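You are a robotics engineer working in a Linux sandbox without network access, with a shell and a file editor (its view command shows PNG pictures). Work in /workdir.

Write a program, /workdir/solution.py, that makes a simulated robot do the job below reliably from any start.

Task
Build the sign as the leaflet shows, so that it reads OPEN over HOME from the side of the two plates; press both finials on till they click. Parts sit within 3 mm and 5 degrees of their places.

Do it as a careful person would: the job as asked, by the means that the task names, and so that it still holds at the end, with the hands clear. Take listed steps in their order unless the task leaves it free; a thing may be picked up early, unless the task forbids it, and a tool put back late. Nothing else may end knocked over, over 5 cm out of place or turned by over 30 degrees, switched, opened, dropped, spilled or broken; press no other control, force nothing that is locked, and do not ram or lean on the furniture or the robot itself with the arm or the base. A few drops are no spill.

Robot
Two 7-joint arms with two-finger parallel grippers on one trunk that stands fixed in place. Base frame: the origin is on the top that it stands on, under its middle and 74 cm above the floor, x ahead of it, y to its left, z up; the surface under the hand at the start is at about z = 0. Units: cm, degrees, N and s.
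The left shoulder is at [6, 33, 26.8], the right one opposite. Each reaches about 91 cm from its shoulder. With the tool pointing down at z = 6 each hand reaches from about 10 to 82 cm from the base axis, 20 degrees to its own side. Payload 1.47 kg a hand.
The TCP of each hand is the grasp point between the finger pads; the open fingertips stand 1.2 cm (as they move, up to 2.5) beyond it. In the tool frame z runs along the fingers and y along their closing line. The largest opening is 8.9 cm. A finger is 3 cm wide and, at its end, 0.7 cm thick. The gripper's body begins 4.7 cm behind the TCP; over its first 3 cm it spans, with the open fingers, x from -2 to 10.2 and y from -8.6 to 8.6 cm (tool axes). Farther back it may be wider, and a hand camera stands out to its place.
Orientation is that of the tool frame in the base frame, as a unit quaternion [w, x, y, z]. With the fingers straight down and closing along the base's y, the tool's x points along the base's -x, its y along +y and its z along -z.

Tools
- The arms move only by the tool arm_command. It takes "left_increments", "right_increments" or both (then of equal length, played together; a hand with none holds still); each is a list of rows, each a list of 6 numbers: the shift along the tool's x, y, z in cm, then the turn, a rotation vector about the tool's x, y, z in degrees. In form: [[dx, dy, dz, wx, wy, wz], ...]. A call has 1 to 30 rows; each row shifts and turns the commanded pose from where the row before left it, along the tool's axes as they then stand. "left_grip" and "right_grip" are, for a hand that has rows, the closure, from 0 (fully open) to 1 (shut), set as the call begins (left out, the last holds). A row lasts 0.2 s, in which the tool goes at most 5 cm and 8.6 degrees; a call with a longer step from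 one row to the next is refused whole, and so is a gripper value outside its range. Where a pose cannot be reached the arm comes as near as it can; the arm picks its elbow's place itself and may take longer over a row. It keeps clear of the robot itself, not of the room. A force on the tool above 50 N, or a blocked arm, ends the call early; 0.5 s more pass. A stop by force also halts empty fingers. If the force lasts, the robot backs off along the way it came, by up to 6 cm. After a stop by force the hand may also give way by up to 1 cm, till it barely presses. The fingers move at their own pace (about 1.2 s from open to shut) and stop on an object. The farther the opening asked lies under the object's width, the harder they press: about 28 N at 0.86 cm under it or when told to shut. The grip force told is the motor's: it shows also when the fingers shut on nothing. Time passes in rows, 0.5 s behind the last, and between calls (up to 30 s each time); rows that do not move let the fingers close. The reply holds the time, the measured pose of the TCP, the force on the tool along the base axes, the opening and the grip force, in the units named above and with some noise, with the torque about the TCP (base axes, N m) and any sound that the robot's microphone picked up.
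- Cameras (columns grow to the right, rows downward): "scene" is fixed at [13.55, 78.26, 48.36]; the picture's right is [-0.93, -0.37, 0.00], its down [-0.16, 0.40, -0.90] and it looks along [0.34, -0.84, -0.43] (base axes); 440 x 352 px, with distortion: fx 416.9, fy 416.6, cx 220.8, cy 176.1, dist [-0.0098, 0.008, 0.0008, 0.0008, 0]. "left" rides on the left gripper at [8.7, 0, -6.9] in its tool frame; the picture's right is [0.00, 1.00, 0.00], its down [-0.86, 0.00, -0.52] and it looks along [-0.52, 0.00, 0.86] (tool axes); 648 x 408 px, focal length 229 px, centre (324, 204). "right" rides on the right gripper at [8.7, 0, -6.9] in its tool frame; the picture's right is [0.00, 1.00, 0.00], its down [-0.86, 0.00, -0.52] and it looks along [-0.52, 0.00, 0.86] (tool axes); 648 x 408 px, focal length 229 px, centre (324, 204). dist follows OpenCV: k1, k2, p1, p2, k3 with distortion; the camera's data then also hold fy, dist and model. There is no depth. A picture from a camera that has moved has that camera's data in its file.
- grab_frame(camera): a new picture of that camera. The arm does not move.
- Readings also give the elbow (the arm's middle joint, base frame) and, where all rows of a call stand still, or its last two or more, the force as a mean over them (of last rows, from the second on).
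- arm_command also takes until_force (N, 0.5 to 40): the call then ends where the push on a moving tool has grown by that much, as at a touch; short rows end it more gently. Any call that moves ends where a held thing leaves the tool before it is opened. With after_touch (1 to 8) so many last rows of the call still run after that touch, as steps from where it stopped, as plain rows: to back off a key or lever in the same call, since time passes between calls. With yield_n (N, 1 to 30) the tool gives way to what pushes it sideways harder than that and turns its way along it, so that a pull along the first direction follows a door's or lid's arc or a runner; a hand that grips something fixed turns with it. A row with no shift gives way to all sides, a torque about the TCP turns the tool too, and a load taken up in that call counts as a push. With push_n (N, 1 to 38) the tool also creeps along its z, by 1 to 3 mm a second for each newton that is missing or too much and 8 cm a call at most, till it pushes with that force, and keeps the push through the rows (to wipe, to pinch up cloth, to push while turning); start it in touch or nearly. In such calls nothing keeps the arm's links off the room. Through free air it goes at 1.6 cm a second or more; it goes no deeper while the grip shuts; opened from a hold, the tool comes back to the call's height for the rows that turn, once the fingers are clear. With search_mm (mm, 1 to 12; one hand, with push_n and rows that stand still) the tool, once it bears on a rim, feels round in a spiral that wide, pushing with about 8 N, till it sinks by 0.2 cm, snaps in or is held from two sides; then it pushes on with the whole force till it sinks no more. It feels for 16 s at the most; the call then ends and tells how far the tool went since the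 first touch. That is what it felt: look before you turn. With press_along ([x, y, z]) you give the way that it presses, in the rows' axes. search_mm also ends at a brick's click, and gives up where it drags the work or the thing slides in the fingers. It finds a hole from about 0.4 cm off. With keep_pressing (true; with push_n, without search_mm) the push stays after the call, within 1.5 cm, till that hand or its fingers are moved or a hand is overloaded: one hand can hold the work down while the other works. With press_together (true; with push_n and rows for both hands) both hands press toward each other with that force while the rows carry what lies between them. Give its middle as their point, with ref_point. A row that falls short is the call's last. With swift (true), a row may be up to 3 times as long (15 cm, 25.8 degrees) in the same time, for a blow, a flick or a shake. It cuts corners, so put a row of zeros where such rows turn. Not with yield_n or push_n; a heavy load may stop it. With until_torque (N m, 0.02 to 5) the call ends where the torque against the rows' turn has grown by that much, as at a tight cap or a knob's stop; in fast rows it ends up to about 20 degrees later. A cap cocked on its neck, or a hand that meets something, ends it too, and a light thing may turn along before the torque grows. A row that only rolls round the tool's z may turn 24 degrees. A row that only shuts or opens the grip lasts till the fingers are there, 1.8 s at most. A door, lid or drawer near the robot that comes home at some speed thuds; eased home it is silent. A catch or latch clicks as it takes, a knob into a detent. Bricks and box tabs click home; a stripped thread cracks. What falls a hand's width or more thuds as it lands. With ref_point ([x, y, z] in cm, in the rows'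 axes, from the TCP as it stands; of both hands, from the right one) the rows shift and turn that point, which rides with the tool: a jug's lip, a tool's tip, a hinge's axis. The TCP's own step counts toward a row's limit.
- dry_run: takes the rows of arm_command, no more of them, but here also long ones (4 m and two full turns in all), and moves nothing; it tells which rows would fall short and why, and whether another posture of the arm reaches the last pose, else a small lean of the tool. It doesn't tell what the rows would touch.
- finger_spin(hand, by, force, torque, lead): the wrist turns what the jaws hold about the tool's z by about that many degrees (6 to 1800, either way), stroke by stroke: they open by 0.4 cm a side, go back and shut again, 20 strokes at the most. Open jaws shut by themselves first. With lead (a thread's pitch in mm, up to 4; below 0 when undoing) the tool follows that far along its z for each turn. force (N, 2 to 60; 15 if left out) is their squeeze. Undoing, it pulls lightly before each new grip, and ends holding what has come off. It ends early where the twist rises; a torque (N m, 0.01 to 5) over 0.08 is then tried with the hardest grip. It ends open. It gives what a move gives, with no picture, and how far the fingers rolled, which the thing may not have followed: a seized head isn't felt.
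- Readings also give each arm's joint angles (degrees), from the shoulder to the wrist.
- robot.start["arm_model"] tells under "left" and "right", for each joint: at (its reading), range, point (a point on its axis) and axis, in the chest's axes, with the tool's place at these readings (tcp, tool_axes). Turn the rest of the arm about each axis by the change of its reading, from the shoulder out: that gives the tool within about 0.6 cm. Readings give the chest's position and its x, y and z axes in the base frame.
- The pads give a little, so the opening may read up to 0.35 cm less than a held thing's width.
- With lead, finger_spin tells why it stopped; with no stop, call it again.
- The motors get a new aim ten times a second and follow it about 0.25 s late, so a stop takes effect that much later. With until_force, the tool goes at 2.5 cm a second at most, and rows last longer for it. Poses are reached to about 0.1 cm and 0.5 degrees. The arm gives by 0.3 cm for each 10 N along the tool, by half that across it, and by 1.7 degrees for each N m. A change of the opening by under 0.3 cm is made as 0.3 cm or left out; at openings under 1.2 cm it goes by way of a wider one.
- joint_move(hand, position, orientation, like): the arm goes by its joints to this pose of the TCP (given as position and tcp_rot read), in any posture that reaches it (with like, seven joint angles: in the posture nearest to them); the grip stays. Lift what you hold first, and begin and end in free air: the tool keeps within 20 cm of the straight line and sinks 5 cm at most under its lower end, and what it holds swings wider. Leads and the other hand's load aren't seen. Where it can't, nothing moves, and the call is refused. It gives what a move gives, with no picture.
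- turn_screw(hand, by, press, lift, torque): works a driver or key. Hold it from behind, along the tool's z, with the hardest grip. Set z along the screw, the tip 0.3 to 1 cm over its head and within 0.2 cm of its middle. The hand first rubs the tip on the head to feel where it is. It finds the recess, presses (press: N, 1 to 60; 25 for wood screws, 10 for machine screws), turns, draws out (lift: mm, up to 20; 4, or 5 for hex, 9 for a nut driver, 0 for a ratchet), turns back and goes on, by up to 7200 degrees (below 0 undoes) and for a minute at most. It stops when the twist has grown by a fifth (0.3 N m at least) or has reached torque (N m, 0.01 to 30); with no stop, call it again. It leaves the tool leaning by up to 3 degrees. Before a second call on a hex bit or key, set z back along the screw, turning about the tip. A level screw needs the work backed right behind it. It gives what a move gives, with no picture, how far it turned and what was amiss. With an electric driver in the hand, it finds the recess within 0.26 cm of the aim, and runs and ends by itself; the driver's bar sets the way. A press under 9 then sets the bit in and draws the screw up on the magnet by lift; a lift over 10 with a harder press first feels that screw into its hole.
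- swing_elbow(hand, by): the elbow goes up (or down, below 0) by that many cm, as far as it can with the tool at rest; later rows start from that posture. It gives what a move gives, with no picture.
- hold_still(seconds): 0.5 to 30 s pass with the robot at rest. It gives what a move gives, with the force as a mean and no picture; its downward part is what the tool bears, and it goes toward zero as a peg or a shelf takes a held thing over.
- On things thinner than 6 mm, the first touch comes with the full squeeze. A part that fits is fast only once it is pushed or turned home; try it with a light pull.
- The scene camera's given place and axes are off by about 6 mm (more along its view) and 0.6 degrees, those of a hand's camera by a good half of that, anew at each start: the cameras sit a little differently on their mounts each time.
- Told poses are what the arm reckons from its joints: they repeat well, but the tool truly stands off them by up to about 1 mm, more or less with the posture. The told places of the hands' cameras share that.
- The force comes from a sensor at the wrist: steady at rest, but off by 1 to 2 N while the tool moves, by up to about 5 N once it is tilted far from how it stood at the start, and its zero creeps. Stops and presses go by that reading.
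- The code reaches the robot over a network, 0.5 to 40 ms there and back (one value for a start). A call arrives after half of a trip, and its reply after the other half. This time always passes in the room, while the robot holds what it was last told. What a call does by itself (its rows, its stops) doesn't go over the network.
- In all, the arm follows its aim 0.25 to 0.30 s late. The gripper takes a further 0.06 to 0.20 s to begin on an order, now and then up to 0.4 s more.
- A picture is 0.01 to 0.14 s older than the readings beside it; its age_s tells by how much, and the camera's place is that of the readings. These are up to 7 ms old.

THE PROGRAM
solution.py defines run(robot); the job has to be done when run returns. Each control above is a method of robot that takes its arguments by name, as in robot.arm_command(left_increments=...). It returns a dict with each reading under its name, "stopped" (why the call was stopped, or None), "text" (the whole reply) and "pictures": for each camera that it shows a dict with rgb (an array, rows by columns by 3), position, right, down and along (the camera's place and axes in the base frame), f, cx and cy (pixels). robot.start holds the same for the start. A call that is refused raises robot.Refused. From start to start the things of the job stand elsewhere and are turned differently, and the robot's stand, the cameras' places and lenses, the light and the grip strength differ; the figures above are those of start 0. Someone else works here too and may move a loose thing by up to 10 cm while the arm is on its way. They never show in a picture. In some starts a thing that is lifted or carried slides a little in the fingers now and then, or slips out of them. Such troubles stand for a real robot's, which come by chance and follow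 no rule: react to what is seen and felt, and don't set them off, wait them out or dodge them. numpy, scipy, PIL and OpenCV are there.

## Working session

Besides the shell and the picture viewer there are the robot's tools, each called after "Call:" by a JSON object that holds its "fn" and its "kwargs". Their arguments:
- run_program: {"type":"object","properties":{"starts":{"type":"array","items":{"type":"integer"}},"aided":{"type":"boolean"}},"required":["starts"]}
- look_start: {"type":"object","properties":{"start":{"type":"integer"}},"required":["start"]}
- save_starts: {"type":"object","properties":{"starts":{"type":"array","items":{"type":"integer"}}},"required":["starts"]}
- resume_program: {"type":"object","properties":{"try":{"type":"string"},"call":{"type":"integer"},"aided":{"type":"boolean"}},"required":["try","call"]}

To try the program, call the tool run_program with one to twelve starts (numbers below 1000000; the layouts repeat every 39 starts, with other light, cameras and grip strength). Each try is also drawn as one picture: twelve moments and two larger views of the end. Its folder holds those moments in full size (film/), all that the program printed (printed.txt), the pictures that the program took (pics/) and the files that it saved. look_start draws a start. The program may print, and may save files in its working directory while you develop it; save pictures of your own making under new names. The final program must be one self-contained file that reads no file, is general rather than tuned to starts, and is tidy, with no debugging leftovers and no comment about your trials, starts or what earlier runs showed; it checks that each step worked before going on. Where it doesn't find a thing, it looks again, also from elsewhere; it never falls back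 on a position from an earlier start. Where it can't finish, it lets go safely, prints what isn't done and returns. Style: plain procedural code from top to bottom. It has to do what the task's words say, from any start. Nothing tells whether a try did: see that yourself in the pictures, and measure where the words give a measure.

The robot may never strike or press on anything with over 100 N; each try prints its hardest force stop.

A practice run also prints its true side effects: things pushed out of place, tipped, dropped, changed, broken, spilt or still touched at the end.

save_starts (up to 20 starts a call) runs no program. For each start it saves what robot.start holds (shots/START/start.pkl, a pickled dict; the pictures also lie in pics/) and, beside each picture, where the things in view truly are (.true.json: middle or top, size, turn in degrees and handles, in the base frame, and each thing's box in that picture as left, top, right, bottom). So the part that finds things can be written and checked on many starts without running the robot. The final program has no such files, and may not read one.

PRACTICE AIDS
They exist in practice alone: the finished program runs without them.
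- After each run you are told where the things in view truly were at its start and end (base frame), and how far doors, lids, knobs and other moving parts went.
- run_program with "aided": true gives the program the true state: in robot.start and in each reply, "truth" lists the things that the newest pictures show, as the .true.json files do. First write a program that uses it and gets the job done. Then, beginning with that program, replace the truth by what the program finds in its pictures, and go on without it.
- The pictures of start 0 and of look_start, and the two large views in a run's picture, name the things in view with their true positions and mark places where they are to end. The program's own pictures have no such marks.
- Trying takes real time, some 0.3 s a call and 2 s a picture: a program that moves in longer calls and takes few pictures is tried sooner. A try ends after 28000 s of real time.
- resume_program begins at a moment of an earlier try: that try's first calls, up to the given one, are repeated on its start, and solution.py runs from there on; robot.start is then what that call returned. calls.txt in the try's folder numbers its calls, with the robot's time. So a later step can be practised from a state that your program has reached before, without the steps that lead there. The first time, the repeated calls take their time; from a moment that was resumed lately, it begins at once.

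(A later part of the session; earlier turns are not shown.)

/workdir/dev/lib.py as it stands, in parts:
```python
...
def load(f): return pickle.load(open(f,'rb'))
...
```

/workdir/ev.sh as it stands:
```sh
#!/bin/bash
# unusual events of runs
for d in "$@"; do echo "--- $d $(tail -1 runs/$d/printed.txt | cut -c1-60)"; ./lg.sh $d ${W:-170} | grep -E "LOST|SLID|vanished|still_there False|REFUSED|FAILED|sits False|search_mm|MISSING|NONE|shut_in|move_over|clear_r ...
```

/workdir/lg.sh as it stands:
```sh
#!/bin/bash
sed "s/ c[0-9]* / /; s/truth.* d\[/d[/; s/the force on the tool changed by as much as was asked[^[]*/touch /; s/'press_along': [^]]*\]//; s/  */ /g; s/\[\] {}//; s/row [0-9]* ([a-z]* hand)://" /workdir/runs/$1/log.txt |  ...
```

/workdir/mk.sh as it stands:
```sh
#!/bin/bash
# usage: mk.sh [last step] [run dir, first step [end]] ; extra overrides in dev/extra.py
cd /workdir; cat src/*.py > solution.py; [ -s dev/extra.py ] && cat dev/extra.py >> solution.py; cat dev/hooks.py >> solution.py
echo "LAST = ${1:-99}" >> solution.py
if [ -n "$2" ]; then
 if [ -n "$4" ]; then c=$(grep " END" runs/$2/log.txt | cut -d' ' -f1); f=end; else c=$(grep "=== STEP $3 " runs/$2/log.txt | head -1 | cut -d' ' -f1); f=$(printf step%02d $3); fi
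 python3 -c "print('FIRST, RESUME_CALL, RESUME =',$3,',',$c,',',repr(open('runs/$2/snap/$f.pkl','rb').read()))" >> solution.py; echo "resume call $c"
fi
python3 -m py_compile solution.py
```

```bash
cd /workdir && ./lg.sh 024_start59 180 | tail -14; ./mk.sh 7 020_start58 7;  grep -n "" runs/020_start58/log.txt | grep REFUSED | cut -c1-60
```

```text
188 t382 take rail True
192 t387 see_held 0.91 moved [-0. -0. 0.02][ 0. 0.2 -0. ] d[0.01 0.02 0.03] yaw -88.0 tilt 0
192 t387 see_sign 0.82 of 1291 [ 0.14 0.05 -0. ][-0. -0.1 0.1]
194 t390 see_held 0.94 moved [-0. -0. 0.01][-0. 0.1 0. ] d[0.07 0.03 0.03] yaw -88.0 tilt 0
194 t390 see_sign 0.84 of 966 [ 0.02 -0.02 -0.06][-0. -0. 0.1]
196 t391 see_held 0.92 moved [-0. 0. 0.01][-0. 0.1 -0. ] d[ 0.07 -0.01 0.09] yaw -88.0 tilt 0
198 t393 arm_command r {'until_force': 3} stop: None [41.6, -39.89, 17.15] F [0.8, -0.5, -0.7] M [-0.08, 0.1, 0.04] gap 3.4 
199 t395 arm_command r {'until_force': 8} stop: None [41.64, -40.04, 14.0] F [-0.1, 0.6, 5.3] M [0.19, 0.15, 0.03] gap 3.4 
199 t398 above [ 0.02 -0.09 -0.09]
199 t398 feel_onto_pins True
202 t402 see_sign 0.89 of 522 [-0.04 -0.03 -0.12][ 0. -0. -0.]
202 t402 sits True rail 0.92 [-0.03 -0.01 0.04][ 0.1 -0. -0.1] d[0.08 0.05 0. ] yaw -88.0 tilt 0
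202 t402 confirm rail True
203 t405 END
resume call 253
164:210 t414 c166 REFUSED joint_move it found no way there; 
165:212 t420 c170 REFUSED joint_move it found no way there; 
166:214 t422 c170 REFUSED joint_move it found no way there; 
167:215 t422 c171 REFUSED joint_move it found no way there; 
169:216 t422 c171 REFUSED joint_move it found no way there; 
170:217 t422 c172 REFUSED joint_move it found no way there; 
171:218 t422 c172 REFUSED joint_move it found no way there; 
172:219 t422 c172 REFUSED joint_move it found no way there; 
174:220 t422 c173 REFUSED joint_move it found no way there; 
175:221 t422 c173 REFUSED joint_move it found no way there; 
176:222 t422 c174 REFUSED joint_move it found no way there; 
```

```bash
cd /workdir && grep "=== STEP" runs/020_start58/log.txt; ./mk.sh 7 020_start58 6
```

```text
40 t89 c80 === STEP 1 H
63 t131 c86 === STEP 2 O
86 t170 c98 === STEP 3 M
109 t219 c107 === STEP 4 E
138 t285 c124 === STEP 5 post
178 t347 c137 === STEP 6 post
253 t480 c193 === STEP 7 rail
resume call 178
```

Call:
{"fn": "resume_program", "kwargs": {"try": "020_start58", "call": 178, "aided": true}}

```text
start 58: the program ran to its end; ended at 483 s after 72 calls; force stops 0; side effects: none; picture: runs/025_start58/film.png
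truly, at the start (base frame, cm): sign plinth middle [36.9, -25.3, 1.5], turned -93.0 degrees; letter rail middle [20.9, -27.7, 1.1], turned 84.0 degrees; block letter middle [27.7, 2.0, 3.4], turned 119.0 degrees; block letter middle [34.7, -1.1, 3.4], turned -164.0 degrees; block letter middle [14.2, 16.6, 3.4], turned -179.0 degrees; block letter middle [10.4, 11.4, 3.4], turned 31.0 degrees; block letter middle [40.9, 20.8, 3.4], turned 4.0 degrees; block letter middle [48.1, 4.3, 3.4], turned -169.0 degrees; block letter middle [10.2, -6.2, 3.4], turned 127.0 degrees; block letter middle [18.1, -6.1, 3.4], turned -169.0 degrees; sign post middle [42.2, -53.1, 0.9], turned 90.0 degrees; sign post middle [50.1, -51.5, 0.9], turned 97.0 degrees; day plate middle [32.4, -49.4, 1.8], turned -143.0 degrees; ball finial middle [50.6, -40.9, 1.3], turned 112.0 degrees; ball finial middle [48.5, -30.6, 1.3], turned -120.0 degrees; sign leaflet middle [64.6, -20.1, 13.3], turned -89.0 degrees
truly, at the end (base frame, cm): sign plinth middle [36.9, -25.3, 1.5], turned -93.0 degrees; letter rail middle [38.6, -25.3, 11.9], turned 87.0 degrees; block letter middle [39.0, -16.1, 4.8], turned 88.0 degrees; block letter middle [38.7, -22.3, 4.8], turned 87.0 degrees; block letter middle [38.4, -28.5, 4.8], turned -94.0 degrees; block letter middle [38.1, -34.6, 4.8], turned -93.0 degrees; block letter middle [40.9, 20.8, 3.4], turned 4.0 degrees; block letter middle [48.1, 4.3, 3.4], turned -169.0 degrees; block letter middle [10.2, -6.2, 3.4], turned 127.0 degrees; block letter middle [18.1, -6.1, 3.4], turned -169.0 degrees; sign post middle [37.8, -40.3, 7.9], turned 177.0 degrees; sign post middle [39.2, -10.4, 7.9], turned -93.0 degrees; day plate middle [32.4, -49.4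, 1.8], turned -143.0 degrees; time plate middle [8.9, -44.5, 1.8], turned 41.0 degrees; ball finial middle [50.9, -40.8, 1.3], turned 42.0 degrees; ball finial middle [48.5, -30.6, 1.3], turned -120.0 degrees
Not done: finial, finial, O, P, E, N, day, time
```

```bash
cd /workdir && ./ev.sh 025_start58; ./mk.sh
```

```text
--- 025_start58 Not done: finial, finial, O, P, E, N, day, time
199 t400 move_over post True
```

Call:
{"fn": "run_program", "kwargs": {"starts": [60,61,62,63,64,65,66,67], "aided": true}}

```text
start 60: the program ran to its end; ended at 562 s after 200 calls; force stops 0; side effects: none; picture: runs/026_start60/film.png
truly, at the start (base frame, cm): sign plinth middle [39.0, -43.0, 1.5], turned -90.0 degrees; letter rail middle [16.3, -58.3, 1.1], turned 94.0 degrees; block letter middle [50.4, -19.2, 3.4], turned 12.0 degrees; block letter middle [38.6, -21.7, 3.4], turned 4.0 degrees; block letter middle [11.4, -3.0, 3.4], turned -78.0 degrees; block letter middle [26.3, -16.7, 3.4], turned -145.0 degrees; block letter middle [12.0, -19.7, 3.4], turned 62.0 degrees; block letter middle [18.8, -9.3, 3.4], turned -57.0 degrees; block letter middle [60.8, -14.7, 3.4], turned -127.0 degrees; block letter middle [43.6, -12.6, 3.4], turned 164.0 degrees; sign post middle [40.6, -70.5, 0.9], turned 94.0 degrees; sign post middle [49.0, -73.2, 0.9], turned 91.0 degrees; day plate middle [27.3, -52.7, 1.8], turned -117.0 degrees; time plate middle [22.4, -70.4, 1.8], turned -74.0 degrees; ball finial middle [27.9, -69.0, 1.3], turned 27.0 degrees; ball finial middle [48.8, -44.9, 1.3], turned 55.0 degrees
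truly, at the end (base frame, cm): sign plinth middle [39.0, -43.0, 1.5], turned -90.0 degrees; letter rail middle [16.3, -58.3, 1.1], turned 94.0 degrees; block letter middle [50.4, -19.2, 3.4], turned 12.0 degrees; block letter middle [38.6, -21.7, 3.4], turned 4.0 degrees; block letter middle [11.4, -3.0, 3.4], turned -78.0 degrees; block letter middle [26.3, -16.7, 3.4], turned -145.0 degrees; block letter middle [12.0, -19.7, 3.4], turned 62.0 degrees; block letter middle [18.8, -9.3, 3.4], turned -57.0 degrees; block letter middle [60.8, -14.7, 3.4], turned -127.0 degrees; block letter middle [43.6, -12.6, 3.4], turned 164.0 degrees; sign post middle [40.6, -70.5, 0.9], turned 94.0 degrees; sign post middle [49.0, -73.2, 0.9], turned 91.0 degrees; day plate middle [27.3, -52.7, 1.8], turned -117.0 degrees; time plate middle [22.4, -70.4, 1.8], turned -74.0 degrees; ball finial middle [27.9, -69.0, 1.3], turned 27.0 degrees; ball finial middle [48.8, -44.9, 1.3], turned 55.0 degrees
Not done: H, O, M, E, post, post, rail, finial, finial, O, P, E, N, day, time

start 61: the program ran to its end; ended at 1175 s after 553 calls; force stops 0; side effects: none; picture: runs/026_start61/film.png
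truly, at the start (base frame, cm): sign plinth middle [29.9, -41.3, 1.5], turned -90.0 degrees; letter rail middle [17.0, -40.0, 1.1], turned -99.0 degrees; block letter middle [28.5, -10.0, 3.4], turned 55.0 degrees; block letter middle [39.6, -4.0, 3.4], turned -84.0 degrees; block letter middle [40.7, -18.5, 3.4], turned -95.0 degrees; block letter middle [3.2, -7.7, 3.4], turned 163.0 degrees; block letter middle [20.9, -16.7, 3.4], turned 154.0 degrees; block letter middle [17.2, -9.7, 3.4], turned 70.0 degrees; block letter middle [2.6, -48.3, 3.4], turned -162.0 degrees; block letter middle [33.0, -16.5, 3.4], turned -132.0 degrees; sign post middle [41.4, -73.9, 0.9], turned 101.0 degrees; sign post middle [25.8, -72.2, 0.9], turned 65.0 degrees; day plate middle [6.9, -65.6, 1.8], turned 118.0 degrees; time plate middle [41.0, -60.3, 1.8], turned -125.0 degrees; ball finial middle [15.2, -77.9, 1.3], turned -122.0 degrees; ball finial middle [41.0, -53.2, 1.3], turned 58.0 degrees
truly, at the end (base frame, cm): sign plinth middle [29.9, -41.3, 1.5], turned -90.0 degrees; letter rail middle [17.0, -40.0, 1.1], turned -99.0 degrees; block letter middle [24.1, -0.1, 3.4], turned 60.0 degrees; block letter middle [39.6, -4.0, 3.4], turned -84.0 degrees; block letter middle [40.7, -18.5, 3.4], turned -95.0 degrees; block letter middle [3.2, -7.7, 3.4], turned 163.0 degrees; block letter middle [20.9, -16.7, 3.4], turned 154.0 degrees; block letter middle [17.2, -9.7, 3.4], turned 70.0 degrees; block letter middle [2.6, -48.3, 3.4], turned -162.0 degrees; block letter middle [28.6, -12.3, 0.8], turned -138.0 degrees; sign post middle [41.4, -73.9, 0.9], turned 101.0 degrees; sign post middle [25.8, -72.2, 0.9], turned 65.0 degrees; day plate middle [6.9, -65.6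, 1.8], turned 118.0 degrees; time plate middle [41.0, -60.3, 1.8], turned -125.0 degrees; ball finial middle [15.2, -77.9, 1.3], turned -122.0 degrees; ball finial middle [41.0, -53.2, 1.3], turned 58.0 degrees
Not done: H, O, M, E, post, post, rail, finial, finial, O, P, E, N, day, time

start 62: the program ran to its end; ended at 668 s after 320 calls; force stops 0; side effects: none; picture: runs/026_start62/film.png
truly, at the start (base frame, cm): sign plinth middle [35.8, 2.5, 1.5], turned -89.0 degrees; letter rail middle [25.3, 5.9, 1.1], turned -88.0 degrees; block letter middle [45.8, 16.4, 3.4], turned -74.0 degrees; block letter middle [41.0, 27.9, 3.4], turned -115.0 degrees; block letter middle [18.6, 12.9, 3.4], turned 26.0 degrees; block letter middle [1.1, 24.1, 3.4], turned -162.0 degrees; block letter middle [49.3, 25.4, 3.4], turned -63.0 degrees; block letter middle [42.2, 38.5, 3.4], turned -113.0 degrees; block letter middle [9.6, 0.3, 3.4], turned 154.0 degrees; block letter middle [31.7, 36.2, 3.4], turned -40.0 degrees; sign post middle [24.7, -23.9, 0.9], turned 63.0 degrees; sign post middle [45.3, -24.5, 0.9], turned 87.0 degrees; day plate middle [17.3, -26.8, 1.8], turned -97.0 degrees; time plate middle [15.2, -11.0, 1.8], turned -28.0 degrees; ball finial middle [37.0, -22.6, 1.3], turned 72.0 degrees; ball finial middle [53.1, -28.9, 1.3], turned 179.0 degrees
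truly, at the end (base frame, cm): sign plinth middle [35.8, 2.5, 1.5], turned -89.0 degrees; letter rail middle [25.3, 5.9, 1.1], turned -88.0 degrees; block letter middle [37.3, 11.8, 4.8], turned -89.0 degrees; block letter middle [41.0, 27.9, 3.4], turned -115.0 degrees; block letter middle [37.5, -0.6, 4.8], turned -89.0 degrees; block letter middle [1.1, 24.1, 3.4], turned -162.0 degrees; block letter middle [37.3, 5.7, 4.8], turned -89.0 degrees; block letter middle [42.2, 38.5, 3.4], turned -113.0 degrees; block letter middle [9.6, 0.3, 3.4], turned 154.0 degrees; block letter middle [31.7, 36.2, 3.4], turned -40.0 degrees; sign post middle [24.7, -23.9, 0.9], turned 63.0 degrees; sign post middle [45.3, -24.5, 0.9], turned 87.0 degrees; day plate middle [17.3, -26.8, 1.8], turned -97.0 degrees; time plate middle [15.2, -11.0, 1.8], turned -28.0 degrees; ball finial middle [37.0, -22.6, 1.3], turned 72.0 degrees; ball finial middle [53.1, -28.9, 1.3], turned 179.0 degrees
Not done: E, post, post, rail, finial, finial, O, P, E, N, day, time

start 63: the program ran to its end; ended at 843 s after 609 calls; force stops 0; side effects: none; picture: runs/026_start63/film.png
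truly, at the start (base frame, cm): sign plinth middle [35.8, 3.1, 1.5], turned -89.0 degrees; letter rail middle [22.2, 0.5, 1.1], turned -93.0 degrees; block letter middle [6.8, 16.9, 3.4], turned 57.0 degrees; block letter middle [49.0, 37.2, 3.4], turned -80.0 degrees; block letter middle [36.8, 24.8, 3.4], turned -173.0 degrees; block letter middle [38.2, 35.6, 3.4], turned -68.0 degrees; block letter middle [24.1, 20.8, 3.4], turned 31.0 degrees; block letter middle [20.1, 31.8, 3.4], turned -92.0 degrees; block letter middle [15.9, 23.6, 3.4], turned 125.0 degrees; sign post middle [24.0, -25.2, 0.9], turned 108.0 degrees; sign post middle [35.9, -25.1, 0.9], turned 109.0 degrees; day plate middle [61.8, -26.3, 1.8], turned 46.0 degrees; time plate middle [13.8, 8.3, 1.8], turned -174.0 degrees; ball finial middle [48.2, -30.0, 1.3], turned -77.0 degrees; ball finial middle [44.0, -20.2, 1.3], turned 153.0 degrees; sign leaflet middle [60.2, 1.6, 13.3], turned -90.0 degrees
truly, at the end (base frame, cm): sign plinth middle [35.8, 3.1, 1.5], turned -89.0 degrees; letter rail middle [37.5, 3.1, 11.9], turned 91.0 degrees; block letter middle [37.2, 12.4, 4.8], turned -89.0 degrees; block letter middle [37.3, 12.4, 14.8], turned 91.0 degrees; block letter middle [37.5, 0.0, 4.8], turned -89.0 degrees; block letter middle [37.6, -6.2, 4.8], turned -89.0 degrees; block letter middle [37.4, 6.2, 4.8], turned -89.0 degrees; block letter middle [37.4, 6.8, 15.4], turned -88.0 degrees; block letter middle [37.6, -0.1, 14.8], turned -89.0 degrees; block letter middle [37.7, -6.3, 14.8], turned -89.0 degrees; sign post middle [37.7, -11.9, 7.9], turned 91.0 degrees; sign post middle [37.2, 18.1, 7.9], turned -89.0 degrees; day plate middle [31.9, 7.5, 4.3], turned -89.0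 degrees; time plate middle [13.8, 8.3, 1.8], turned -174.0 degrees; ball finial middle [37.2, 18.1, 14.8], turned 152.0 degrees; ball finial middle [37.7, -11.9, 14.8], turned -42.0 degrees
Not done: day, time

start 64: the program ran to its end; ended at 857 s after 481 calls; force stops 0; side effects: none; picture: runs/026_start64/film.png
truly, at the start (base frame, cm): sign plinth middle [38.5, -14.2, 1.5], turned -90.0 degrees; letter rail middle [15.7, 0.3, 1.1], turned 86.0 degrees; block letter middle [25.8, -15.5, 3.4], turned -112.0 degrees; block letter middle [24.3, 29.4, 3.4], turned 164.0 degrees; block letter middle [27.5, 22.0, 3.4], turned -175.0 degrees; block letter middle [40.2, 28.4, 3.4], turned -69.0 degrees; block letter middle [51.5, -9.3, 3.4], turned 94.0 degrees; block letter middle [51.9, 2.2, 3.4], turned -107.0 degrees; block letter middle [8.7, 23.1, 3.4], turned 114.0 degrees; block letter middle [43.4, 11.8, 3.4], turned 36.0 degrees; sign post middle [33.9, -41.0, 0.9], turned 55.0 degrees; sign post middle [42.9, -43.1, 0.9], turned 93.0 degrees; day plate middle [50.8, -52.9, 1.8], turned -115.0 degrees; time plate middle [49.9, -32.8, 1.8], turned -85.0 degrees; ball finial middle [22.0, -36.7, 1.3], turned 37.0 degrees; ball finial middle [59.9, -47.0, 1.3], turned 49.0 degrees
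truly, at the end (base frame, cm): sign plinth middle [38.5, -14.2, 1.5], turned -90.0 degrees; letter rail middle [40.2, -14.2, 11.9], turned 90.0 degrees; block letter middle [40.1, -4.9, 4.8], turned 90.0 degrees; block letter middle [40.2, -23.5, 14.8], turned -90.0 degrees; block letter middle [40.1, -17.3, 4.8], turned 90.0 degrees; block letter middle [40.1, -23.5, 4.8], turned -90.0 degrees; block letter middle [40.1, -11.1, 4.8], turned 90.0 degrees; block letter middle [40.2, -17.3, 14.8], turned 90.0 degrees; block letter middle [40.2, -11.1, 14.8], turned 90.0 degrees; block letter middle [40.2, -4.9, 14.8], turned 90.0 degrees; sign post middle [40.1, -29.2, 7.9], turned 90.0 degrees; sign post middle [40.1, 0.8, 7.9], turned 0.0 degrees; day plate middle [34.8, -9.8, 3.2], turned -90.0 degrees; time plate middle [34.9, -21.2, 3.2], turned 90.0 degrees; ball finial middle [40.1, 0.8, 14.8], turned 46.0 degrees; ball finial middle [40.1, -29.2, 14.8], turned -59.0 degrees
The sign is built.

start 65: the program ran to its end; ended at 859 s after 472 calls; force stops 0; side effects: none; picture: runs/026_start65/film.png
truly, at the start (base frame, cm): sign plinth middle [38.5, -3.8, 1.5], turned -90.0 degrees; letter rail middle [26.5, -2.7, 1.1], turned -90.0 degrees; block letter middle [38.5, 18.9, 3.4], turned -64.0 degrees; block letter middle [21.2, 41.3, 3.4], turned -40.0 degrees; block letter middle [52.0, 15.8, 3.4], turned -85.0 degrees; block letter middle [35.3, 35.5, 3.4], turned 180.0 degrees; block letter middle [61.6, 24.1, 3.4], turned 163.0 degrees; block letter middle [30.8, 20.0, 3.4], turned -25.0 degrees; block letter middle [18.3, -2.9, 3.4], turned 95.0 degrees; block letter middle [42.8, 28.3, 3.4], turned -29.0 degrees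; sign post middle [38.7, -31.7, 0.9], turned 109.0 degrees; sign post middle [47.6, -28.2, 0.9], turned 93.0 degrees; day plate middle [16.0, -21.6, 1.8], turned 119.0 degrees; time plate middle [26.4, -34.1, 1.8], turned -148.0 degrees; ball finial middle [29.4, -27.2, 1.3], turned 165.0 degrees; ball finial middle [53.9, -37.3, 1.3], turned 157.0 degrees
truly, at the end (base frame, cm): sign plinth middle [38.5, -3.8, 1.5], turned -90.0 degrees; letter rail middle [40.2, -3.7, 11.9], turned 90.0 degrees; block letter middle [40.2, 5.6, 4.8], turned -90.0 degrees; block letter middle [40.3, 5.6, 14.8], turned -90.0 degrees; block letter middle [40.1, -6.9, 4.8], turned -90.0 degrees; block letter middle [40.2, -6.8, 14.8], turned -90.0 degrees; block letter middle [40.1, -0.7, 4.8], turned -90.0 degrees; block letter middle [40.2, -0.6, 14.8], turned -91.0 degrees; block letter middle [40.1, -13.1, 4.8], turned -90.0 degrees; block letter middle [50.8, 23.7, 2.2], turned 150.0 degrees; sign post middle [40.1, -18.8, 7.9], turned 90.0 degrees; sign post middle [40.2, 11.2, 7.9], turned 0.0 degrees; day plate middle [16.0, -21.6, 1.8], turned 119.0 degrees; time plate middle [26.4, -34.1, 1.8], turned -148.0 degrees; ball finial middle [40.1, -18.8, 14.8], turned -15.0 degrees; ball finial middle [40.2, 11.2, 14.8], turned 174.0 degrees
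Not done: N, day, time

start 66: the program ran to its end; ended at 799 s after 865 calls; force stops 0; side effects: none; picture: runs/026_start66/film.png
truly, at the start (base frame, cm): sign plinth middle [39.4, -2.3, 1.5], turned -86.0 degrees; letter rail middle [24.6, -0.2, 1.1], turned -89.0 degrees; block letter middle [51.2, 15.9, 3.4], turned 92.0 degrees; block letter middle [37.0, 33.7, 3.4], turned -41.0 degrees; block letter middle [23.8, 31.7, 3.4], turned -39.0 degrees; block letter middle [50.2, 0.5, 3.4], turned 108.0 degrees; block letter middle [34.2, 19.2, 3.4], turned 162.0 degrees; block letter middle [24.5, 24.0, 3.4], turned 138.0 degrees; block letter middle [40.1, 25.1, 3.4], turned 80.0 degrees; block letter middle [46.3, 30.9, 3.4], turned 122.0 degrees; sign post middle [40.0, -33.5, 0.9], turned 90.0 degrees; sign post middle [52.7, -33.9, 0.9], turned 87.0 degrees; day plate middle [12.3, -2.8, 1.8], turned -43.0 degrees; time plate middle [64.8, -33.9, 1.8], turned 36.0 degrees; ball finial middle [19.1, -10.8, 1.3], turned -170.0 degrees; ball finial middle [45.6, -27.1, 1.3], turned -141.0 degrees
truly, at the end (base frame, cm): sign plinth middle [39.4, -2.3, 1.5], turned -86.0 degrees; letter rail middle [41.0, -2.2, 11.9], turned 94.0 degrees; block letter middle [40.3, 7.1, 4.8], turned -86.0 degrees; block letter middle [40.3, 7.1, 14.8], turned 94.0 degrees; block letter middle [41.2, -5.2, 4.8], turned 94.0 degrees; block letter middle [41.6, -11.4, 4.8], turned -86.0 degrees; block letter middle [40.8, 0.9, 4.8], turned 94.0 degrees; block letter middle [18.5, 21.0, 0.8], turned 103.0 degrees; block letter middle [40.1, 25.1, 3.4], turned 80.0 degrees; block letter middle [46.3, 30.9, 3.4], turned 122.0 degrees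; sign post middle [42.0, -17.2, 7.9], turned 94.0 degrees; sign post middle [39.9, 12.8, 7.9], turned 4.0 degrees; day plate middle [12.3, -2.8, 1.8], turned -43.0 degrees; time plate middle [64.8, -33.9, 1.8], turned 36.0 degrees; ball finial middle [39.9, 12.8, 14.8], turned 50.0 degrees; ball finial middle [42.0, -17.2, 14.8], turned 168.0 degrees
Not done: P, E, N, day, time

start 67: the program ran to its end; ended at 1042 s after 608 calls; force stops 0; side effects: none; picture: runs/026_start67/film.png
truly, at the start (base frame, cm): sign plinth middle [36.9, -36.0, 1.5], turned -92.0 degrees; letter rail middle [24.8, -34.4, 1.1], turned -91.0 degrees; block letter middle [31.7, -2.9, 3.4], turned 104.0 degrees; block letter middle [23.8, -9.0, 3.4], turned -59.0 degrees; block letter middle [13.0, -13.0, 3.4], turned -62.0 degrees; block letter middle [37.0, -6.8, 3.4], turned 79.0 degrees; block letter middle [37.9, 4.4, 3.4], turned -123.0 degrees; block letter middle [46.3, -4.7, 3.4], turned 11.0 degrees; block letter middle [17.4, -22.2, 3.4], turned -71.0 degrees; block letter middle [50.5, -13.9, 3.4], turned 38.0 degrees; sign post middle [40.9, -64.6, 0.9], turned 86.0 degrees; sign post middle [55.6, -59.4, 0.9], turned 78.0 degrees; day plate middle [14.4, -57.0, 1.8], turned 105.0 degrees; time plate middle [50.0, -42.0, 1.8], turned 99.0 degrees; ball finial middle [27.1, -55.0, 1.3], turned 97.0 degrees; ball finial middle [32.7, -60.2, 1.3], turned -43.0 degrees
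truly, at the end (base frame, cm): sign plinth middle [36.9, -36.0, 1.5], turned -92.0 degrees; letter rail middle [38.5, -36.0, 11.9], turned -92.0 degrees; block letter middle [38.7, -26.7, 4.8], turned -92.0 degrees; block letter middle [38.5, -32.9, 4.8], turned 88.0 degrees; block letter middle [38.4, -39.1, 4.8], turned 88.0 degrees; block letter middle [38.2, -45.3, 4.8], turned -92.0 degrees; block letter middle [38.2, -45.4, 14.8], turned 88.0 degrees; block letter middle [38.4, -39.1, 14.8], turned 88.0 degrees; block letter middle [38.6, -32.9, 14.8], turned 88.0 degrees; block letter middle [38.8, -26.7, 14.8], turned 88.0 degrees; sign post middle [38.0, -51.0, 7.9], turned 179.0 degrees; sign post middle [38.9, -21.0, 7.9], turned -92.0 degrees; day plate middle [33.3, -31.3, 3.2], turned -92.0 degrees; time plate middle [32.5, -42.9, 4.3], turned 88.0 degrees; ball finial middle [38.9, -21.0, 14.8], turned 104.0 degrees; ball finial middle [38.0, -51.0, 14.8], turned -47.0 degrees
Not done: time
```

```bash
cd /workdir; ./lg.sh 026_start60 230 | head -40
```

```text
0 t0 find_plinth (True, '[ 38.76 -42.68 -0. ][ 0. 0. -90.4]')
26 t40 locate 12v rail[ 16.5 -58. -0. ]0.62/2289
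26 t40 locate 12v day[ 27.4 -52.6 -0. ]0.61/1562
26 t40 locate 12v time[ 22.5 -70.2 -0. ]0.62/1301
26 t40 locate 12v post[ 48.5 -66.5 0.9]0.50/1196 post[ 40.2 -63.7 0.9]0.46/1167
31 t54 locate 14v post[ 40.3 -64.1 0.9]0.61/1557 post[ 48.8 -66.7 0.9]0.53/1429
31 t54 locate 14v finial MISSING finial MISSING
31 t54 locate 14v H[ 50.6 -19.4 -0. ]0.37/1063 O[ 12.4 -19.3 -0. ]0.33/1054 M MISSING E[ 26.3 -16.4 -0. ]0.37/6 O MISSING P[60.7 14.2 -0. ]0.35/1071 E[ 60.8 -14.6 -0. ]0.39/-3 N[ 43.9 -12.5 -0. ]0.39/34
48 t105 locate 20v H MISSING O[ 12.4 -19.3 -0. ]0.38/1137 M MISSING E[ 60.4 -14.9 -0. ]0.38/-4 O MISSING P[19.4 -9.1 -0. ]0.34/1092 E[ 26. -16.7 0. ]0.53/-20 N MISSING
72 t165 locate 32v finial MISSING finial MISSING
72 t165 locate 32v H MISSING M MISSING O MISSING N MISSING
96 t212 locate 44v finial[ 29.5 -68.3 1.2]0.48/1187 finial[ 49.7 -43.5 1.2]0.50/1181
103 t227 locate 46v finial MISSING finial MISSING
103 t227 locate 46v H[ 50.4 -19.1 -0. ]0.37/1132 M MISSING O MISSING N[ 43.7 -12.5 0. ]0.35/1095
107 t247 locate 48v H MISSING M MISSING O MISSING N MISSING
107 t247 === STEP 1 H
132 t289 locate 12v finial[ 29.5 -68.1 1.2]0.43/1126 finial MISSING
135 t298 locate 13v finial[ 29.5 -68.1 1.2]0.44/1145 finial MISSING
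135 t298 locate 13v H[ 50.6 -19.4 -0. ]0.41/72 M MISSING O[ 38.9 -21.6 -0. ]0.33/1043 N[ 43.9 -12.6 -0. ]0.36/1071
141 t335 locate 16v H MISSING M MISSING O MISSING N MISSING
166 t396 locate 28v finial[ 48.7 -45.2 -0.7]0.43/1
169 t406 locate 29v finial[ 48.8 -45. -0.7]0.43/3
169 t406 locate 29v H MISSING M[11.9 -2.9 -0. ]0.39/1133 O MISSING N MISSING
171 t439 locate 30v H MISSING M[11.8 -2.9 -0. ]0.39/1149 O MISSING N MISSING
195 t498 locate 42v H MISSING O[ 38.5 -21.6 -0. ]0.39/1155 N MISSING
198 t531 locate 43v H MISSING O MISSING N MISSING
200 t562 END
```

```bash
cd /workdir && ./lg.sh 026_start61 260 | head -42; ./lg.sh 026_start62 260 | grep -E "locate" | head -4; ./lg.sh 026_start62 200 | sed -n '/STEP 4/,$p' | head -20
```

```text
0 t0 find_plinth (True, '[ 29.38 -42.67 -0. ][ -0. -0. -89.6]')
26 t44 locate 12v rail[ 16.9 -39.5 -0. ]0.52/1888
29 t53 locate 13v rail[ 16.9 -39.5 -0. ]0.54/2088
29 t53 locate 13v day[ 6.3 -65.4 -0. ]0.59/1536
29 t53 locate 13v time[ 40.3 -60.1 -0. ]0.53/1176
29 t53 locate 13v post[ 28.1 -65.6 0.9]0.62/1486 post[ 39.3 -67.2 0.9]0.51/1215
31 t65 locate 14v post[ 39.4 -67.4 0.9]0.43/1206
31 t65 locate 14v finial[ 14.1 -78.5 1.2]0.55/1217 finial MISSING
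31 t65 locate 14v H MISSING O[40.2 -3.8 0. ]0.49/120 M[ 41.1 -18.9 0. ]0.39/-57 E[ 3.3 -7.2 -0. ]0.43/-10 O[ 21.1 -16.9 -0. ]0.33/1060 P[51. 14.7 0. ]0.36/1091 E MISSING N[ 33.7 -16.9 0. ]0.37/1065
47 t121 locate 19v H MISSING M MISSING E[ 46.7 -47.9 -0. ]0.35/1073 O[ 20.5 -16. 0. ]0.33/1060 P MISSING E[ 47.4 -40.8 0. ]0.34/1081 N[ 63.7 -19.4 0. ]0.41/6
47 t121 travel FAILED left [ 40.6 54.8 1.5 55.8 -25.7 107.6 -33.1] -> [-50. -35. 0. 120. 0. 95. -33.1]
47 t121 travel FAILED left [ 40.6 54.8 1.5 55.8 -25.7 107.6 -33.1] -> [-50. -35. 0. 120. 0. 95. -33.1]
76 t193 calibrate [-0.01 0.32 -0.37][0.1 0. 0.3] [ 0.59 0.28 -0.4 ][0.1 0. 0.2]
76 t193 locate 29v finial[ 41.9 -51.7 1.2]0.63/176
76 t193 locate 29v H[ 28.6 -10. 0. ]0.65/283 M[ 33.1 -16.4 0. ]0.49/25 P[17.2 -9.6 0. ]0.74/340
81 t210 locate 30v M[ 40.7 -18.5 0. ]0.67/1885
81 t210 === STEP 1 H
81 t210 plan_carry H right cost 1.1 grip [0. 0. 6.19][-180. -0. 0.] out [0. 0. 8.]
84 t219 still_there True H 0.74 [28.5 -9.99 0. ] d[-0. -0.01 -0.05] yaw 55.0 tilt 0
86 t220 still_there True H 0.60 [ 28.47 -10.01 0. ] d[ 0.03 0.01 -0.05] yaw 55.0 tilt 0
88 t223 still_there True H 0.71 [ 28.5 -10.02 0. ] d[ 0. 0.02 -0.05] yaw 55.0 tilt 0
91 t226 see_held 0.79 moved [-0.03 0.01 -0.02][-0. -0.3 0. ] d[-0.01 -0.04 -0.07] yaw 54.0 tilt 0
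91 t226 take H True
93 t229 see_held 0.71 moved [ 0. 0.01 -0.01][-0. -0.2 0. ] d[ 0.05 -0. -0.04] yaw 90.0 tilt 0
93 t229 see_sign 0.48 of 648 [-0. -0.01 0.03][ 0. -0. 0.1]
95 t230 see_held 0.79 moved [ 0. 0. -0.][0. 0. 0.] d[ 0.02 -0.01 0.01] yaw 90.0 tilt 1
95 t230 see_sign 0.51 of 680 [-0.01 0.01 0.05][ 0. -0.1 -0. ]
97 t231 see_held 0.80 moved [ 0. 0. -0.][-0. 0. -0.] d[ 0.05 -0.05 -0.02] yaw 90.0 tilt 1
97 t231 see_sign 0.57 of 678 [ 0.15 -0.01 0. ][-0. 0.1 -0. ]
99 t232 arm_command r {'until_force': 5} stop:  touch [31.6, -33.97, 9.18] F [0.1, -0.4, -0.6] gap 1.41 [] {'stopped in row 3 (right hand)': "the force on the tool changed by as much as was asked; the commanded pose now lies on the row's line, as far along as 
99 t233 above [ 0.06 -0.01 1.64]
100 t233 arm_command r {'push_n': 8, 'search_mm': 3, } stop: None [31.65, -34.22, 9.14] F [2.7, 0.4, 6.1] gap 1.41 [] {'the right tool went since the first touch': [0.03, -0.29, -0.01]}
100 t250 above [ 0.11 -0.26 1.6 ]
100 t250 feel_in False
103 t252 see_held 0.69 moved [-0.01 -0.01 -0.02][ 0. -0.2 -0. ] d[ 0.04 -0. -0.03] yaw 90.0 tilt 0
103 t252 see_sign 0.49 of 652 [0.09 0.01 0.05][ 0. -0. 0.]
105 t254 see_held 0.81 moved [-0. 0. 0.][-0. 0. -0.] d[-0.03 0.01 -0.01] yaw 90.0 tilt 0
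105 t254 see_sign 0.51 of 691 [-0.05 0.01 0.02][ 0. -0. -0.]
107 t255 see_held 0.84 moved [ 0. 0. -0.][-0. 0. 0.] d[-0.03 0.03 -0.09] yaw 90.0 tilt 0
107 t255 see_sign 0.52 of 699 [ 0.02 -0. 0.02][-0. 0. -0.]
109 t256 arm_command r {'until_force': 5} stop:  touch [31.61, -34.02, 9.16] F [0.5, -0.6, -0.1] gap 1.41 [] {'stopped in row 3 (right hand)': "the force on the tool changed by as much as was asked; the commanded pose now lies on the row's line, as far along a
109 t257 above [ 0.06 -0.01 1.63]
27 t43 locate 12v rail[25.2 5.9 -0. ]0.91/3406
27 t43 locate 12v day[ 17.1 -26.8 0. ]0.85/1753
27 t43 locate 12v time[ 15. -11.1 -0. ]0.79/1608
27 t43 locate 12v post[ 45.5 -18. 0.9]0.76/347 post[ 27.4 -18.1 0.9]0.71/1643
103 t205 === STEP 4 E
103 t205 plan_carry E left cost 5.8 grip [0.66 0. 6.56][166.3 0. -68.9] out [-5.41 -1.65 6.66]
103 t205 plan_carry E none
108 t232 REFUSED joint_move it found no way there; nothing moved
110 t234 REFUSED joint_move it found no way there; nothing moved
112 t235 REFUSED joint_move it found no way there; nothing moved
113 t235 REFUSED joint_move it found no way there; nothing moved
115 t236 REFUSED joint_move it found no way there; nothing moved
116 t236 REFUSED joint_move it found no way there; nothing moved
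117 t236 REFUSED joint_move it found no way there; nothing moved
119 t237 REFUSED joint_move it found no way there; nothing moved
120 t237 REFUSED joint_move it found no way there; nothing moved
121 t237 REFUSED joint_move it found no way there; nothing moved
122 t237 REFUSED joint_move it found no way there; nothing moved
123 t237 REFUSED joint_move it found no way there; nothing moved
125 t238 REFUSED joint_move it found no way there; nothing moved
126 t238 REFUSED joint_move it found no way there; nothing moved
127 t238 REFUSED joint_move it found no way there; nothing moved
128 t238 REFUSED joint_move it found no way there; nothing moved
129 t238 REFUSED joint_move it found no way there; nothing moved
```

```bash
cd /workdir && ./lg.sh 026_start62 230 | sed -n '/STEP 4/,$p' | grep -v REFUSED | head -24; ./lg.sh 026_start62 330 | grep " H\["|cut -c1-330; grep -c REFUSED runs/026_start*/log.txt
```

```text
103 t205 === STEP 4 E
103 t205 plan_carry E left cost 5.8 grip [0.66 0. 6.56][166.3 0. -68.9] out [-5.41 -1.65 6.66]
103 t205 plan_carry E none
139 t243 still_there True E 0.71 [ 0.74 23.92 0. ] d[ 0.36 0.18 -0.05] yaw -162.0 tilt 0
141 t244 still_there True E 0.68 [ 0.7 23.92 0. ] d[ 0.4 0.18 -0.05] yaw -162.0 tilt 0
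153 t263 locate 4v E[ 1. 24.1 -0. ]0.51/108
153 t263 find_again ['E'] True near [ 0.97 24.08 3.45] fallen False
153 t263 take E False
153 t263 plan_carry E left cost 5.5 grip [ 0.66 -0. 6.56][-166.3 0. 68.9] out [-5.39 -1.72 6.66]
153 t263 plan_carry E none
157 t291 still_there True E 0.72 [ 0.78 23.94 -0. ] d[ 0.32 0.16 -0.05] yaw -162.0 tilt 0
159 t292 still_there True E 0.70 [ 0.75 23.92 -0. ] d[ 0.35 0.18 -0.05] yaw -162.0 tilt 0
171 t310 locate 4v E[ 1.1 24. -0. ]0.48/89
171 t310 find_again ['E'] True near [ 1.05 24.06 3.45] fallen False
171 t310 take E False
171 t310 plan_carry E left cost 5.5 grip [0.66 0. 6.56][-166.3 0. 68.9] out [-5.39 -1.71 6.66]
171 t310 plan_carry E none
175 t336 still_there True E 0.71 [ 0.79 23.91 -0. ] d[ 0.31 0.19 -0.05] yaw -162.0 tilt 0
177 t337 still_there True E 0.71 [ 0.77 23.92 -0. ] d[ 0.33 0.18 -0.05] yaw -162.0 tilt 0
189 t355 locate 4v E[ 1.1 24. -0. ]0.48/90
189 t355 find_again ['E'] True near [ 1.07 24.04 3.45] fallen False
189 t355 take E False
189 t355 plan_carry E left cost 5.5 grip [ 0.66 -0. 6.56][166.3 0. -68.9] out [-5.4 -1.7 6.66]
189 t355 plan_carry E none
27 t43 locate 12v H[45.7 16.3 0. ]0.69/186 O[49.3 25.3 0. ]0.68/138 M[18.5 12.8 0. ]0.51/58 E[ 1. 24.1 0. ]0.48/88 O[40.9 27.9 0. ]0.60/119 P[42.1 38.5 -0. ]0.62/88 E MISSING N[31.7 36.2 0. ]0.58/56
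runs/026_start60/log.txt:0
runs/026_start61/log.txt:0
runs/026_start62/log.txt:22
runs/026_start63/log.txt:127
runs/026_start64/log.txt:0
runs/026_start65/log.txt:0
runs/026_start66/log.txt:408
runs/026_start67/log.txt:1
```

View /workdir/runs/026_start62/film.png

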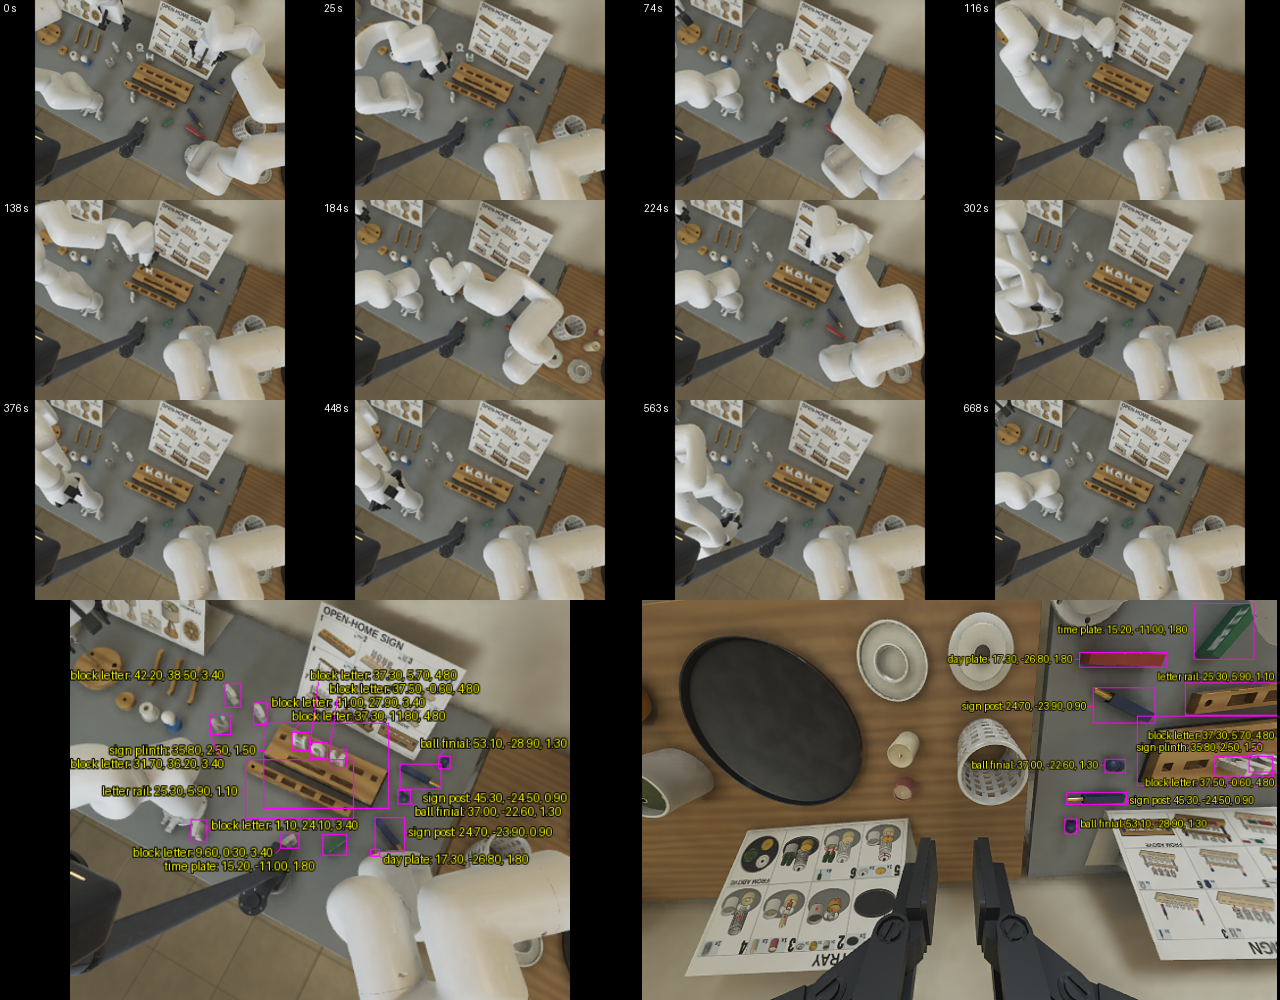

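```bash
cd /workdir && grep -A30 -E "^#(140|142) " runs/026_start62/texts.txt | grep -E "^#|left|row|short" | cut -c1-260 | head -24; python3 - <<'EOF'
import pickle,numpy as np
np.set_printoptions(precision=1,suppress=True,linewidth=200)
for run in ('026_start62','026_start63','026_start66'):
    c=pickle.load(open(f'/workdir/runs/{run}/calls.pkl','rb'))
    print(run,len(c))
EOF
for s in 63 66; do ./lg.sh 026_start$s 100 | grep -E "REFUSED|STEP" | awk '{print $3,$4,$5,$6,$7,$8,$9,$10,$11,$12}' | uniq -c | grep -B1 REFUSED; done
```

```text
#140 arm_command
left_position: [-2.27, 23.16, 9.58]
left_tcp_rot: [0.378, -0.143, 0.913, 0.061]
left_contact_force: [-0.6, -0.7, 0.0]
left_moment: [0.03, -0.01, 0.02]
left_finger_gap: 2.76
left_grasp_force: 0.2
left_joint angles: [142.5, -13.6, 5.6, 159.8, -9.1, 77.9, -9.3]
left_elbow: [7.1, 34.5, 56.48]
left joints allow a turn about the tool's z of: [170.0, -190.0]
#142 arm_command
left_position: [-0.74, 23.54, 7.77]
left_tcp_rot: [0.378, -0.142, 0.913, 0.061]
left_contact_force: [-0.4, -0.7, -0.1]
left_moment: [0.02, 0.0, 0.03]
left_finger_gap: 2.76
left_grasp_force: 0.0
left_joint angles: [141.4, -12.9, 5.5, 163.4, -10.2, 73.5, -9.1]
left_elbow: [6.81, 34.29, 56.5]
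left hand out of reach, approached as far as the arm can: row 3 (row 3: the arm would meet the robot's body; short by 0.5 cm and 0.0 degrees)
left joints allow a turn about the tool's z of: [170.0, -190.0]
#143 arm_command
left_position: [-5.47, 22.04, 12.72]
left_tcp_rot: [0.377, -0.142, 0.913, 0.061]
026_start62 298
026_start63 482
026_start66 457
      1 === STEP 13 N      
    127 REFUSED joint_move it found no way there; nothing moved 
      1 === STEP 5 post      
      1 REFUSED joint_move it found no way there; nothing moved 
--
      1 === STEP 11 P      
    407 REFUSED joint_move it found no way there; nothing moved 
```

```bash
cd /workdir && ./lg.sh 026_start66 200 | sed -n '/STEP 11/,$p' | grep -v REFUSED | cut -c1-190 | head -32; echo; ./lg.sh 026_start63 200 | sed -n '/STEP 11/,/STEP 14/p' | grep -v -E "REFUSED|see_held|see_sign|still_there True" | cut -c1-190 | head -40
```

```text
343 t584 === STEP 11 P
343 t584 plan_carry P left cost 1.2 grip [-0.18 -0. 6.51][ -0. 165. 0.] out [0. 0. 8.]
347 t592 still_there True P 0.61 [24.57 24.01 0. ] d[-0.07 -0.01 -0.05] yaw 138.0 tilt 0
349 t594 still_there True P 0.53 [24.54 24.02 0. ] d[-0.04 -0.02 -0.05] yaw 138.0 tilt 0
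351 t596 still_there True P 0.56 [24.6 24.06 0. ] d[-0.1 -0.06 -0.05] yaw 138.0 tilt 0
353 t597 arm_command l {} stop:  the held thing left the tool; the commanded pose is now the [24.65, 23.86, 14.54] F [-0.7, -0.3, 0.0] gap 0.0 [] {'stopped in row 6 (left hand)': 'the held t
353 t599 holding LOST P gap 0.0 at [24.73 23.93 14.51]
353 t599 holding LOST P gap 0.0 at [24.73 23.93 14.51]
368 t624 locate 4v P[22. 21.8 0.9]0.75/1707
368 t624 find_again ['P'] True near [24.73 23.93 14.51] fallen True
368 t624 give_up_load None
368 t624 take P False
368 t624 plan_carry P right cost 19.2 grip [ 0. -2.18 5.36][-90.7 90.7 52.4] out [0. 0. 8.]
368 t624 stopovers 24
368 t624 plan_carry P right cost 16.7 grip [ 0. -2.18 5.36][-90.7 -90.7 -52.4] out [0. 0. 8.]
421 t672 travel FAILED right [ 70.8 10.5 11.2 111.1 -35.6 63.9 -82.1] -> [ 84.55 19.77 3.06 115.81 -44.44 45.42 -72.7 ]
421 t672 take P False
421 t672 move_over P True
421 t672 plan_carry P right cost 18.8 grip [ 0. -2.18 5.36][-90.7 90.7 52.4] out [0. 0. 8.]
466 t687 travel FAILED right [ 77.2 10.3 11.7 125.7 -44.9 46.1 108.8] -> [ 84.56 19.77 3.06 115.82 -44.45 45.42 107.32]
466 t687 take P False
466 t687 plan_carry P right cost 18.9 grip [-0. -2.12 5.58][-100.8 100.8 41.8] out [0. 0. 8.]
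517 t698 travel FAILED right [ 50. 5.3 35.8 119.7 -52.2 68.1 127.9] -> [ 62.94 26.19 34.08 115.2 -72.23 63.62 129. ]
517 t698 take P False
517 t698 plan_carry P right cost 19.0 grip [ 0. -2.04 5.15][-80.2 -80.2 -61.5] out [0. 0. 8.]
582 t718 travel FAILED right [ 69.1 10. 14.4 124.1 -23. 43.4 -92.6] -> [ 80.39 19.99 2.54 113.43 -22.01 43.61 -93.95]
582 t718 take P False
582 t718 plan_carry P right cost 19.0 grip [ 0. -2.04 5.15][-80.2 80.2 61.5] out [0. 0. 8.]
645 t738 travel FAILED right [ 77.2 19.7 -0.6 109.3 -21.3 53.4 92. ] -> [ 80.4 19.99 2.54 113.44 -22.01 43.61 86.07]
645 t738 take P False
645 t738 plan_carry P right cost 19.2 grip [-0. -2.12 5.58][-100.8 100.8 41.8] out [0. 0. 8.]
694 t748 travel FAILED right [ 79.1 13. -0.4 108.5 -25.9 73.8 92.8] -> [ 91.24 22.13 1.85 116.21 -61.81 53.25 124.86]

315 t544 === STEP 11 P
315 t544 plan_carry P right cost 0.4 grip [ 0. -0. 6.19][-180. -0. 0.] out [0. 0. 8.]
329 t566 take P True
338 t574 arm_command r {'until_force': 5} stop:  touch [37.38, 6.25, 19.17] F [0.8, -0.6, 0.5] gap 1.39 [] {'stopped in row 6 (right hand)': "the force on the tool changed by as much as was 
338 t576 above [0. 0.05 1.28]
339 t576 arm_command r {'push_n': 8, 'search_mm': 3, } stop: None [37.38, 6.36, 18.89] F [-0.3, -2.0, 7.9] gap 1.39 [] {'the right tool went since the first touch': [-0.06, 0.09, -0.26]}
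339 t593 above [0. 0.16 1. ]
339 t593 feel_in False
348 t599 arm_command r {'until_force': 5} stop:  touch [37.46, 6.33, 18.96] F [0.3, -0.7, 0.9] gap 1.39 [] {'stopped in row 7 (right hand)': "the force on the tool changed by as much as was 
348 t601 above [0.03 0.08 1.07]
349 t601 arm_command r {'push_n': 8, 'search_mm': 3, } stop: None [37.54, 6.31, 18.69] F [-0.7, 0.7, 8.4] gap 1.39 [] {'the right tool went since the first touch': [0.09, 0.0, -0.27]}
349 t618 above [0.11 0.06 0.8 ]
349 t618 feel_in False
358 t624 arm_command r {'until_force': 5} stop:  touch [37.5, 6.27, 18.75] F [0.1, -0.7, 1.0] gap 1.39 [] {'stopped in row 8 (right hand)': "the force on the tool changed by as much as was a
358 t626 above [0.05 0.02 0.89]
359 t626 arm_command r {'push_n': 8, 'search_mm': 3, } stop: None [37.52, 6.23, 18.28] F [0.2, 5.3, 7.1] gap 1.39 [] {'the right tool went since the first touch': [0.0, -0.08, -0.45]}
359 t644 above [ 0.07 -0.02 0.42]
359 t644 feel_in True
362 t647 sits True P 0.65 [-0. 0.01 0.22][ 0. -0. 0.7] d[0.03 0.52 0.55] yaw -88.0 tilt 26
362 t647 confirm P True
362 t647 === STEP 12 E
362 t647 plan_carry E left cost 7.4 grip [0.66 0. 6.56][ -0. -135. -0.] out [-0.16 -5.65 6.66]
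376 t667 take E True
386 t676 arm_command l {'until_force': 5} stop:  touch [37.6, -0.82, 18.0] F [0.6, 1.6, 0.6] gap 1.39 [] {'stopped in row 11 (left hand)': "the force on the tool changed by as much as was as
386 t679 above [ 0.07 -0.01 0.03]
386 t679 above [ 0.07 -0.01 0.03]
386 t679 feel_in True
389 t682 sits True E 0.90 [-0. -0.06 0.16][-0.7 -0.1 0. ] d[ 0.27 0.23 -0.05] yaw -89.0 tilt 0
389 t682 confirm E True
389 t682 === STEP 13 N
389 t682 plan_carry N right cost 6.3 grip [-0.18 -0. 6.51][ 0. 165. -0.] out [ 1.19 -1.69 8.73]
445 t707 travel FAILED right [ 73.3 2.8 2.8 114.1 9.2 59.1 116.9] -> [ 77.59 15.09 -2.55 113.99 18.05 42.59 117.5 ]
445 t707 take N False
445 t707 plan_carry N right cost 6.3 grip [-0.18 -0. 6.51][ 0. 165. -0.] out [ 1.19 -1.69 8.73]
489 t714 travel FAILED right [ 72.4 4.7 3.5 107.2 7.4 63.2 120.4] -> [ 41.21 18.25 36.25 114.49 1.18 40.87 129.09]
489 t714 take N False
489 t714 plan_carry N right cost 6.5 grip [-0.18 -0. 6.51][ 0. 165. -0.] out [ 1.19 -1.69 8.73]
541 t724 travel FAILED right [ 92.2 6.8 -19.5 109.9 14.4 58.2 100.5] -> [109.68 18.82 -37.41 112.93 32.24 46.63 108.11]
541 t724 take N False
541 t724 plan_carry N right cost 6.9 grip [-0.66 -0. 6.56][166.3 -0. 68.9] out [ 3.26 -4.62 6.66]
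```

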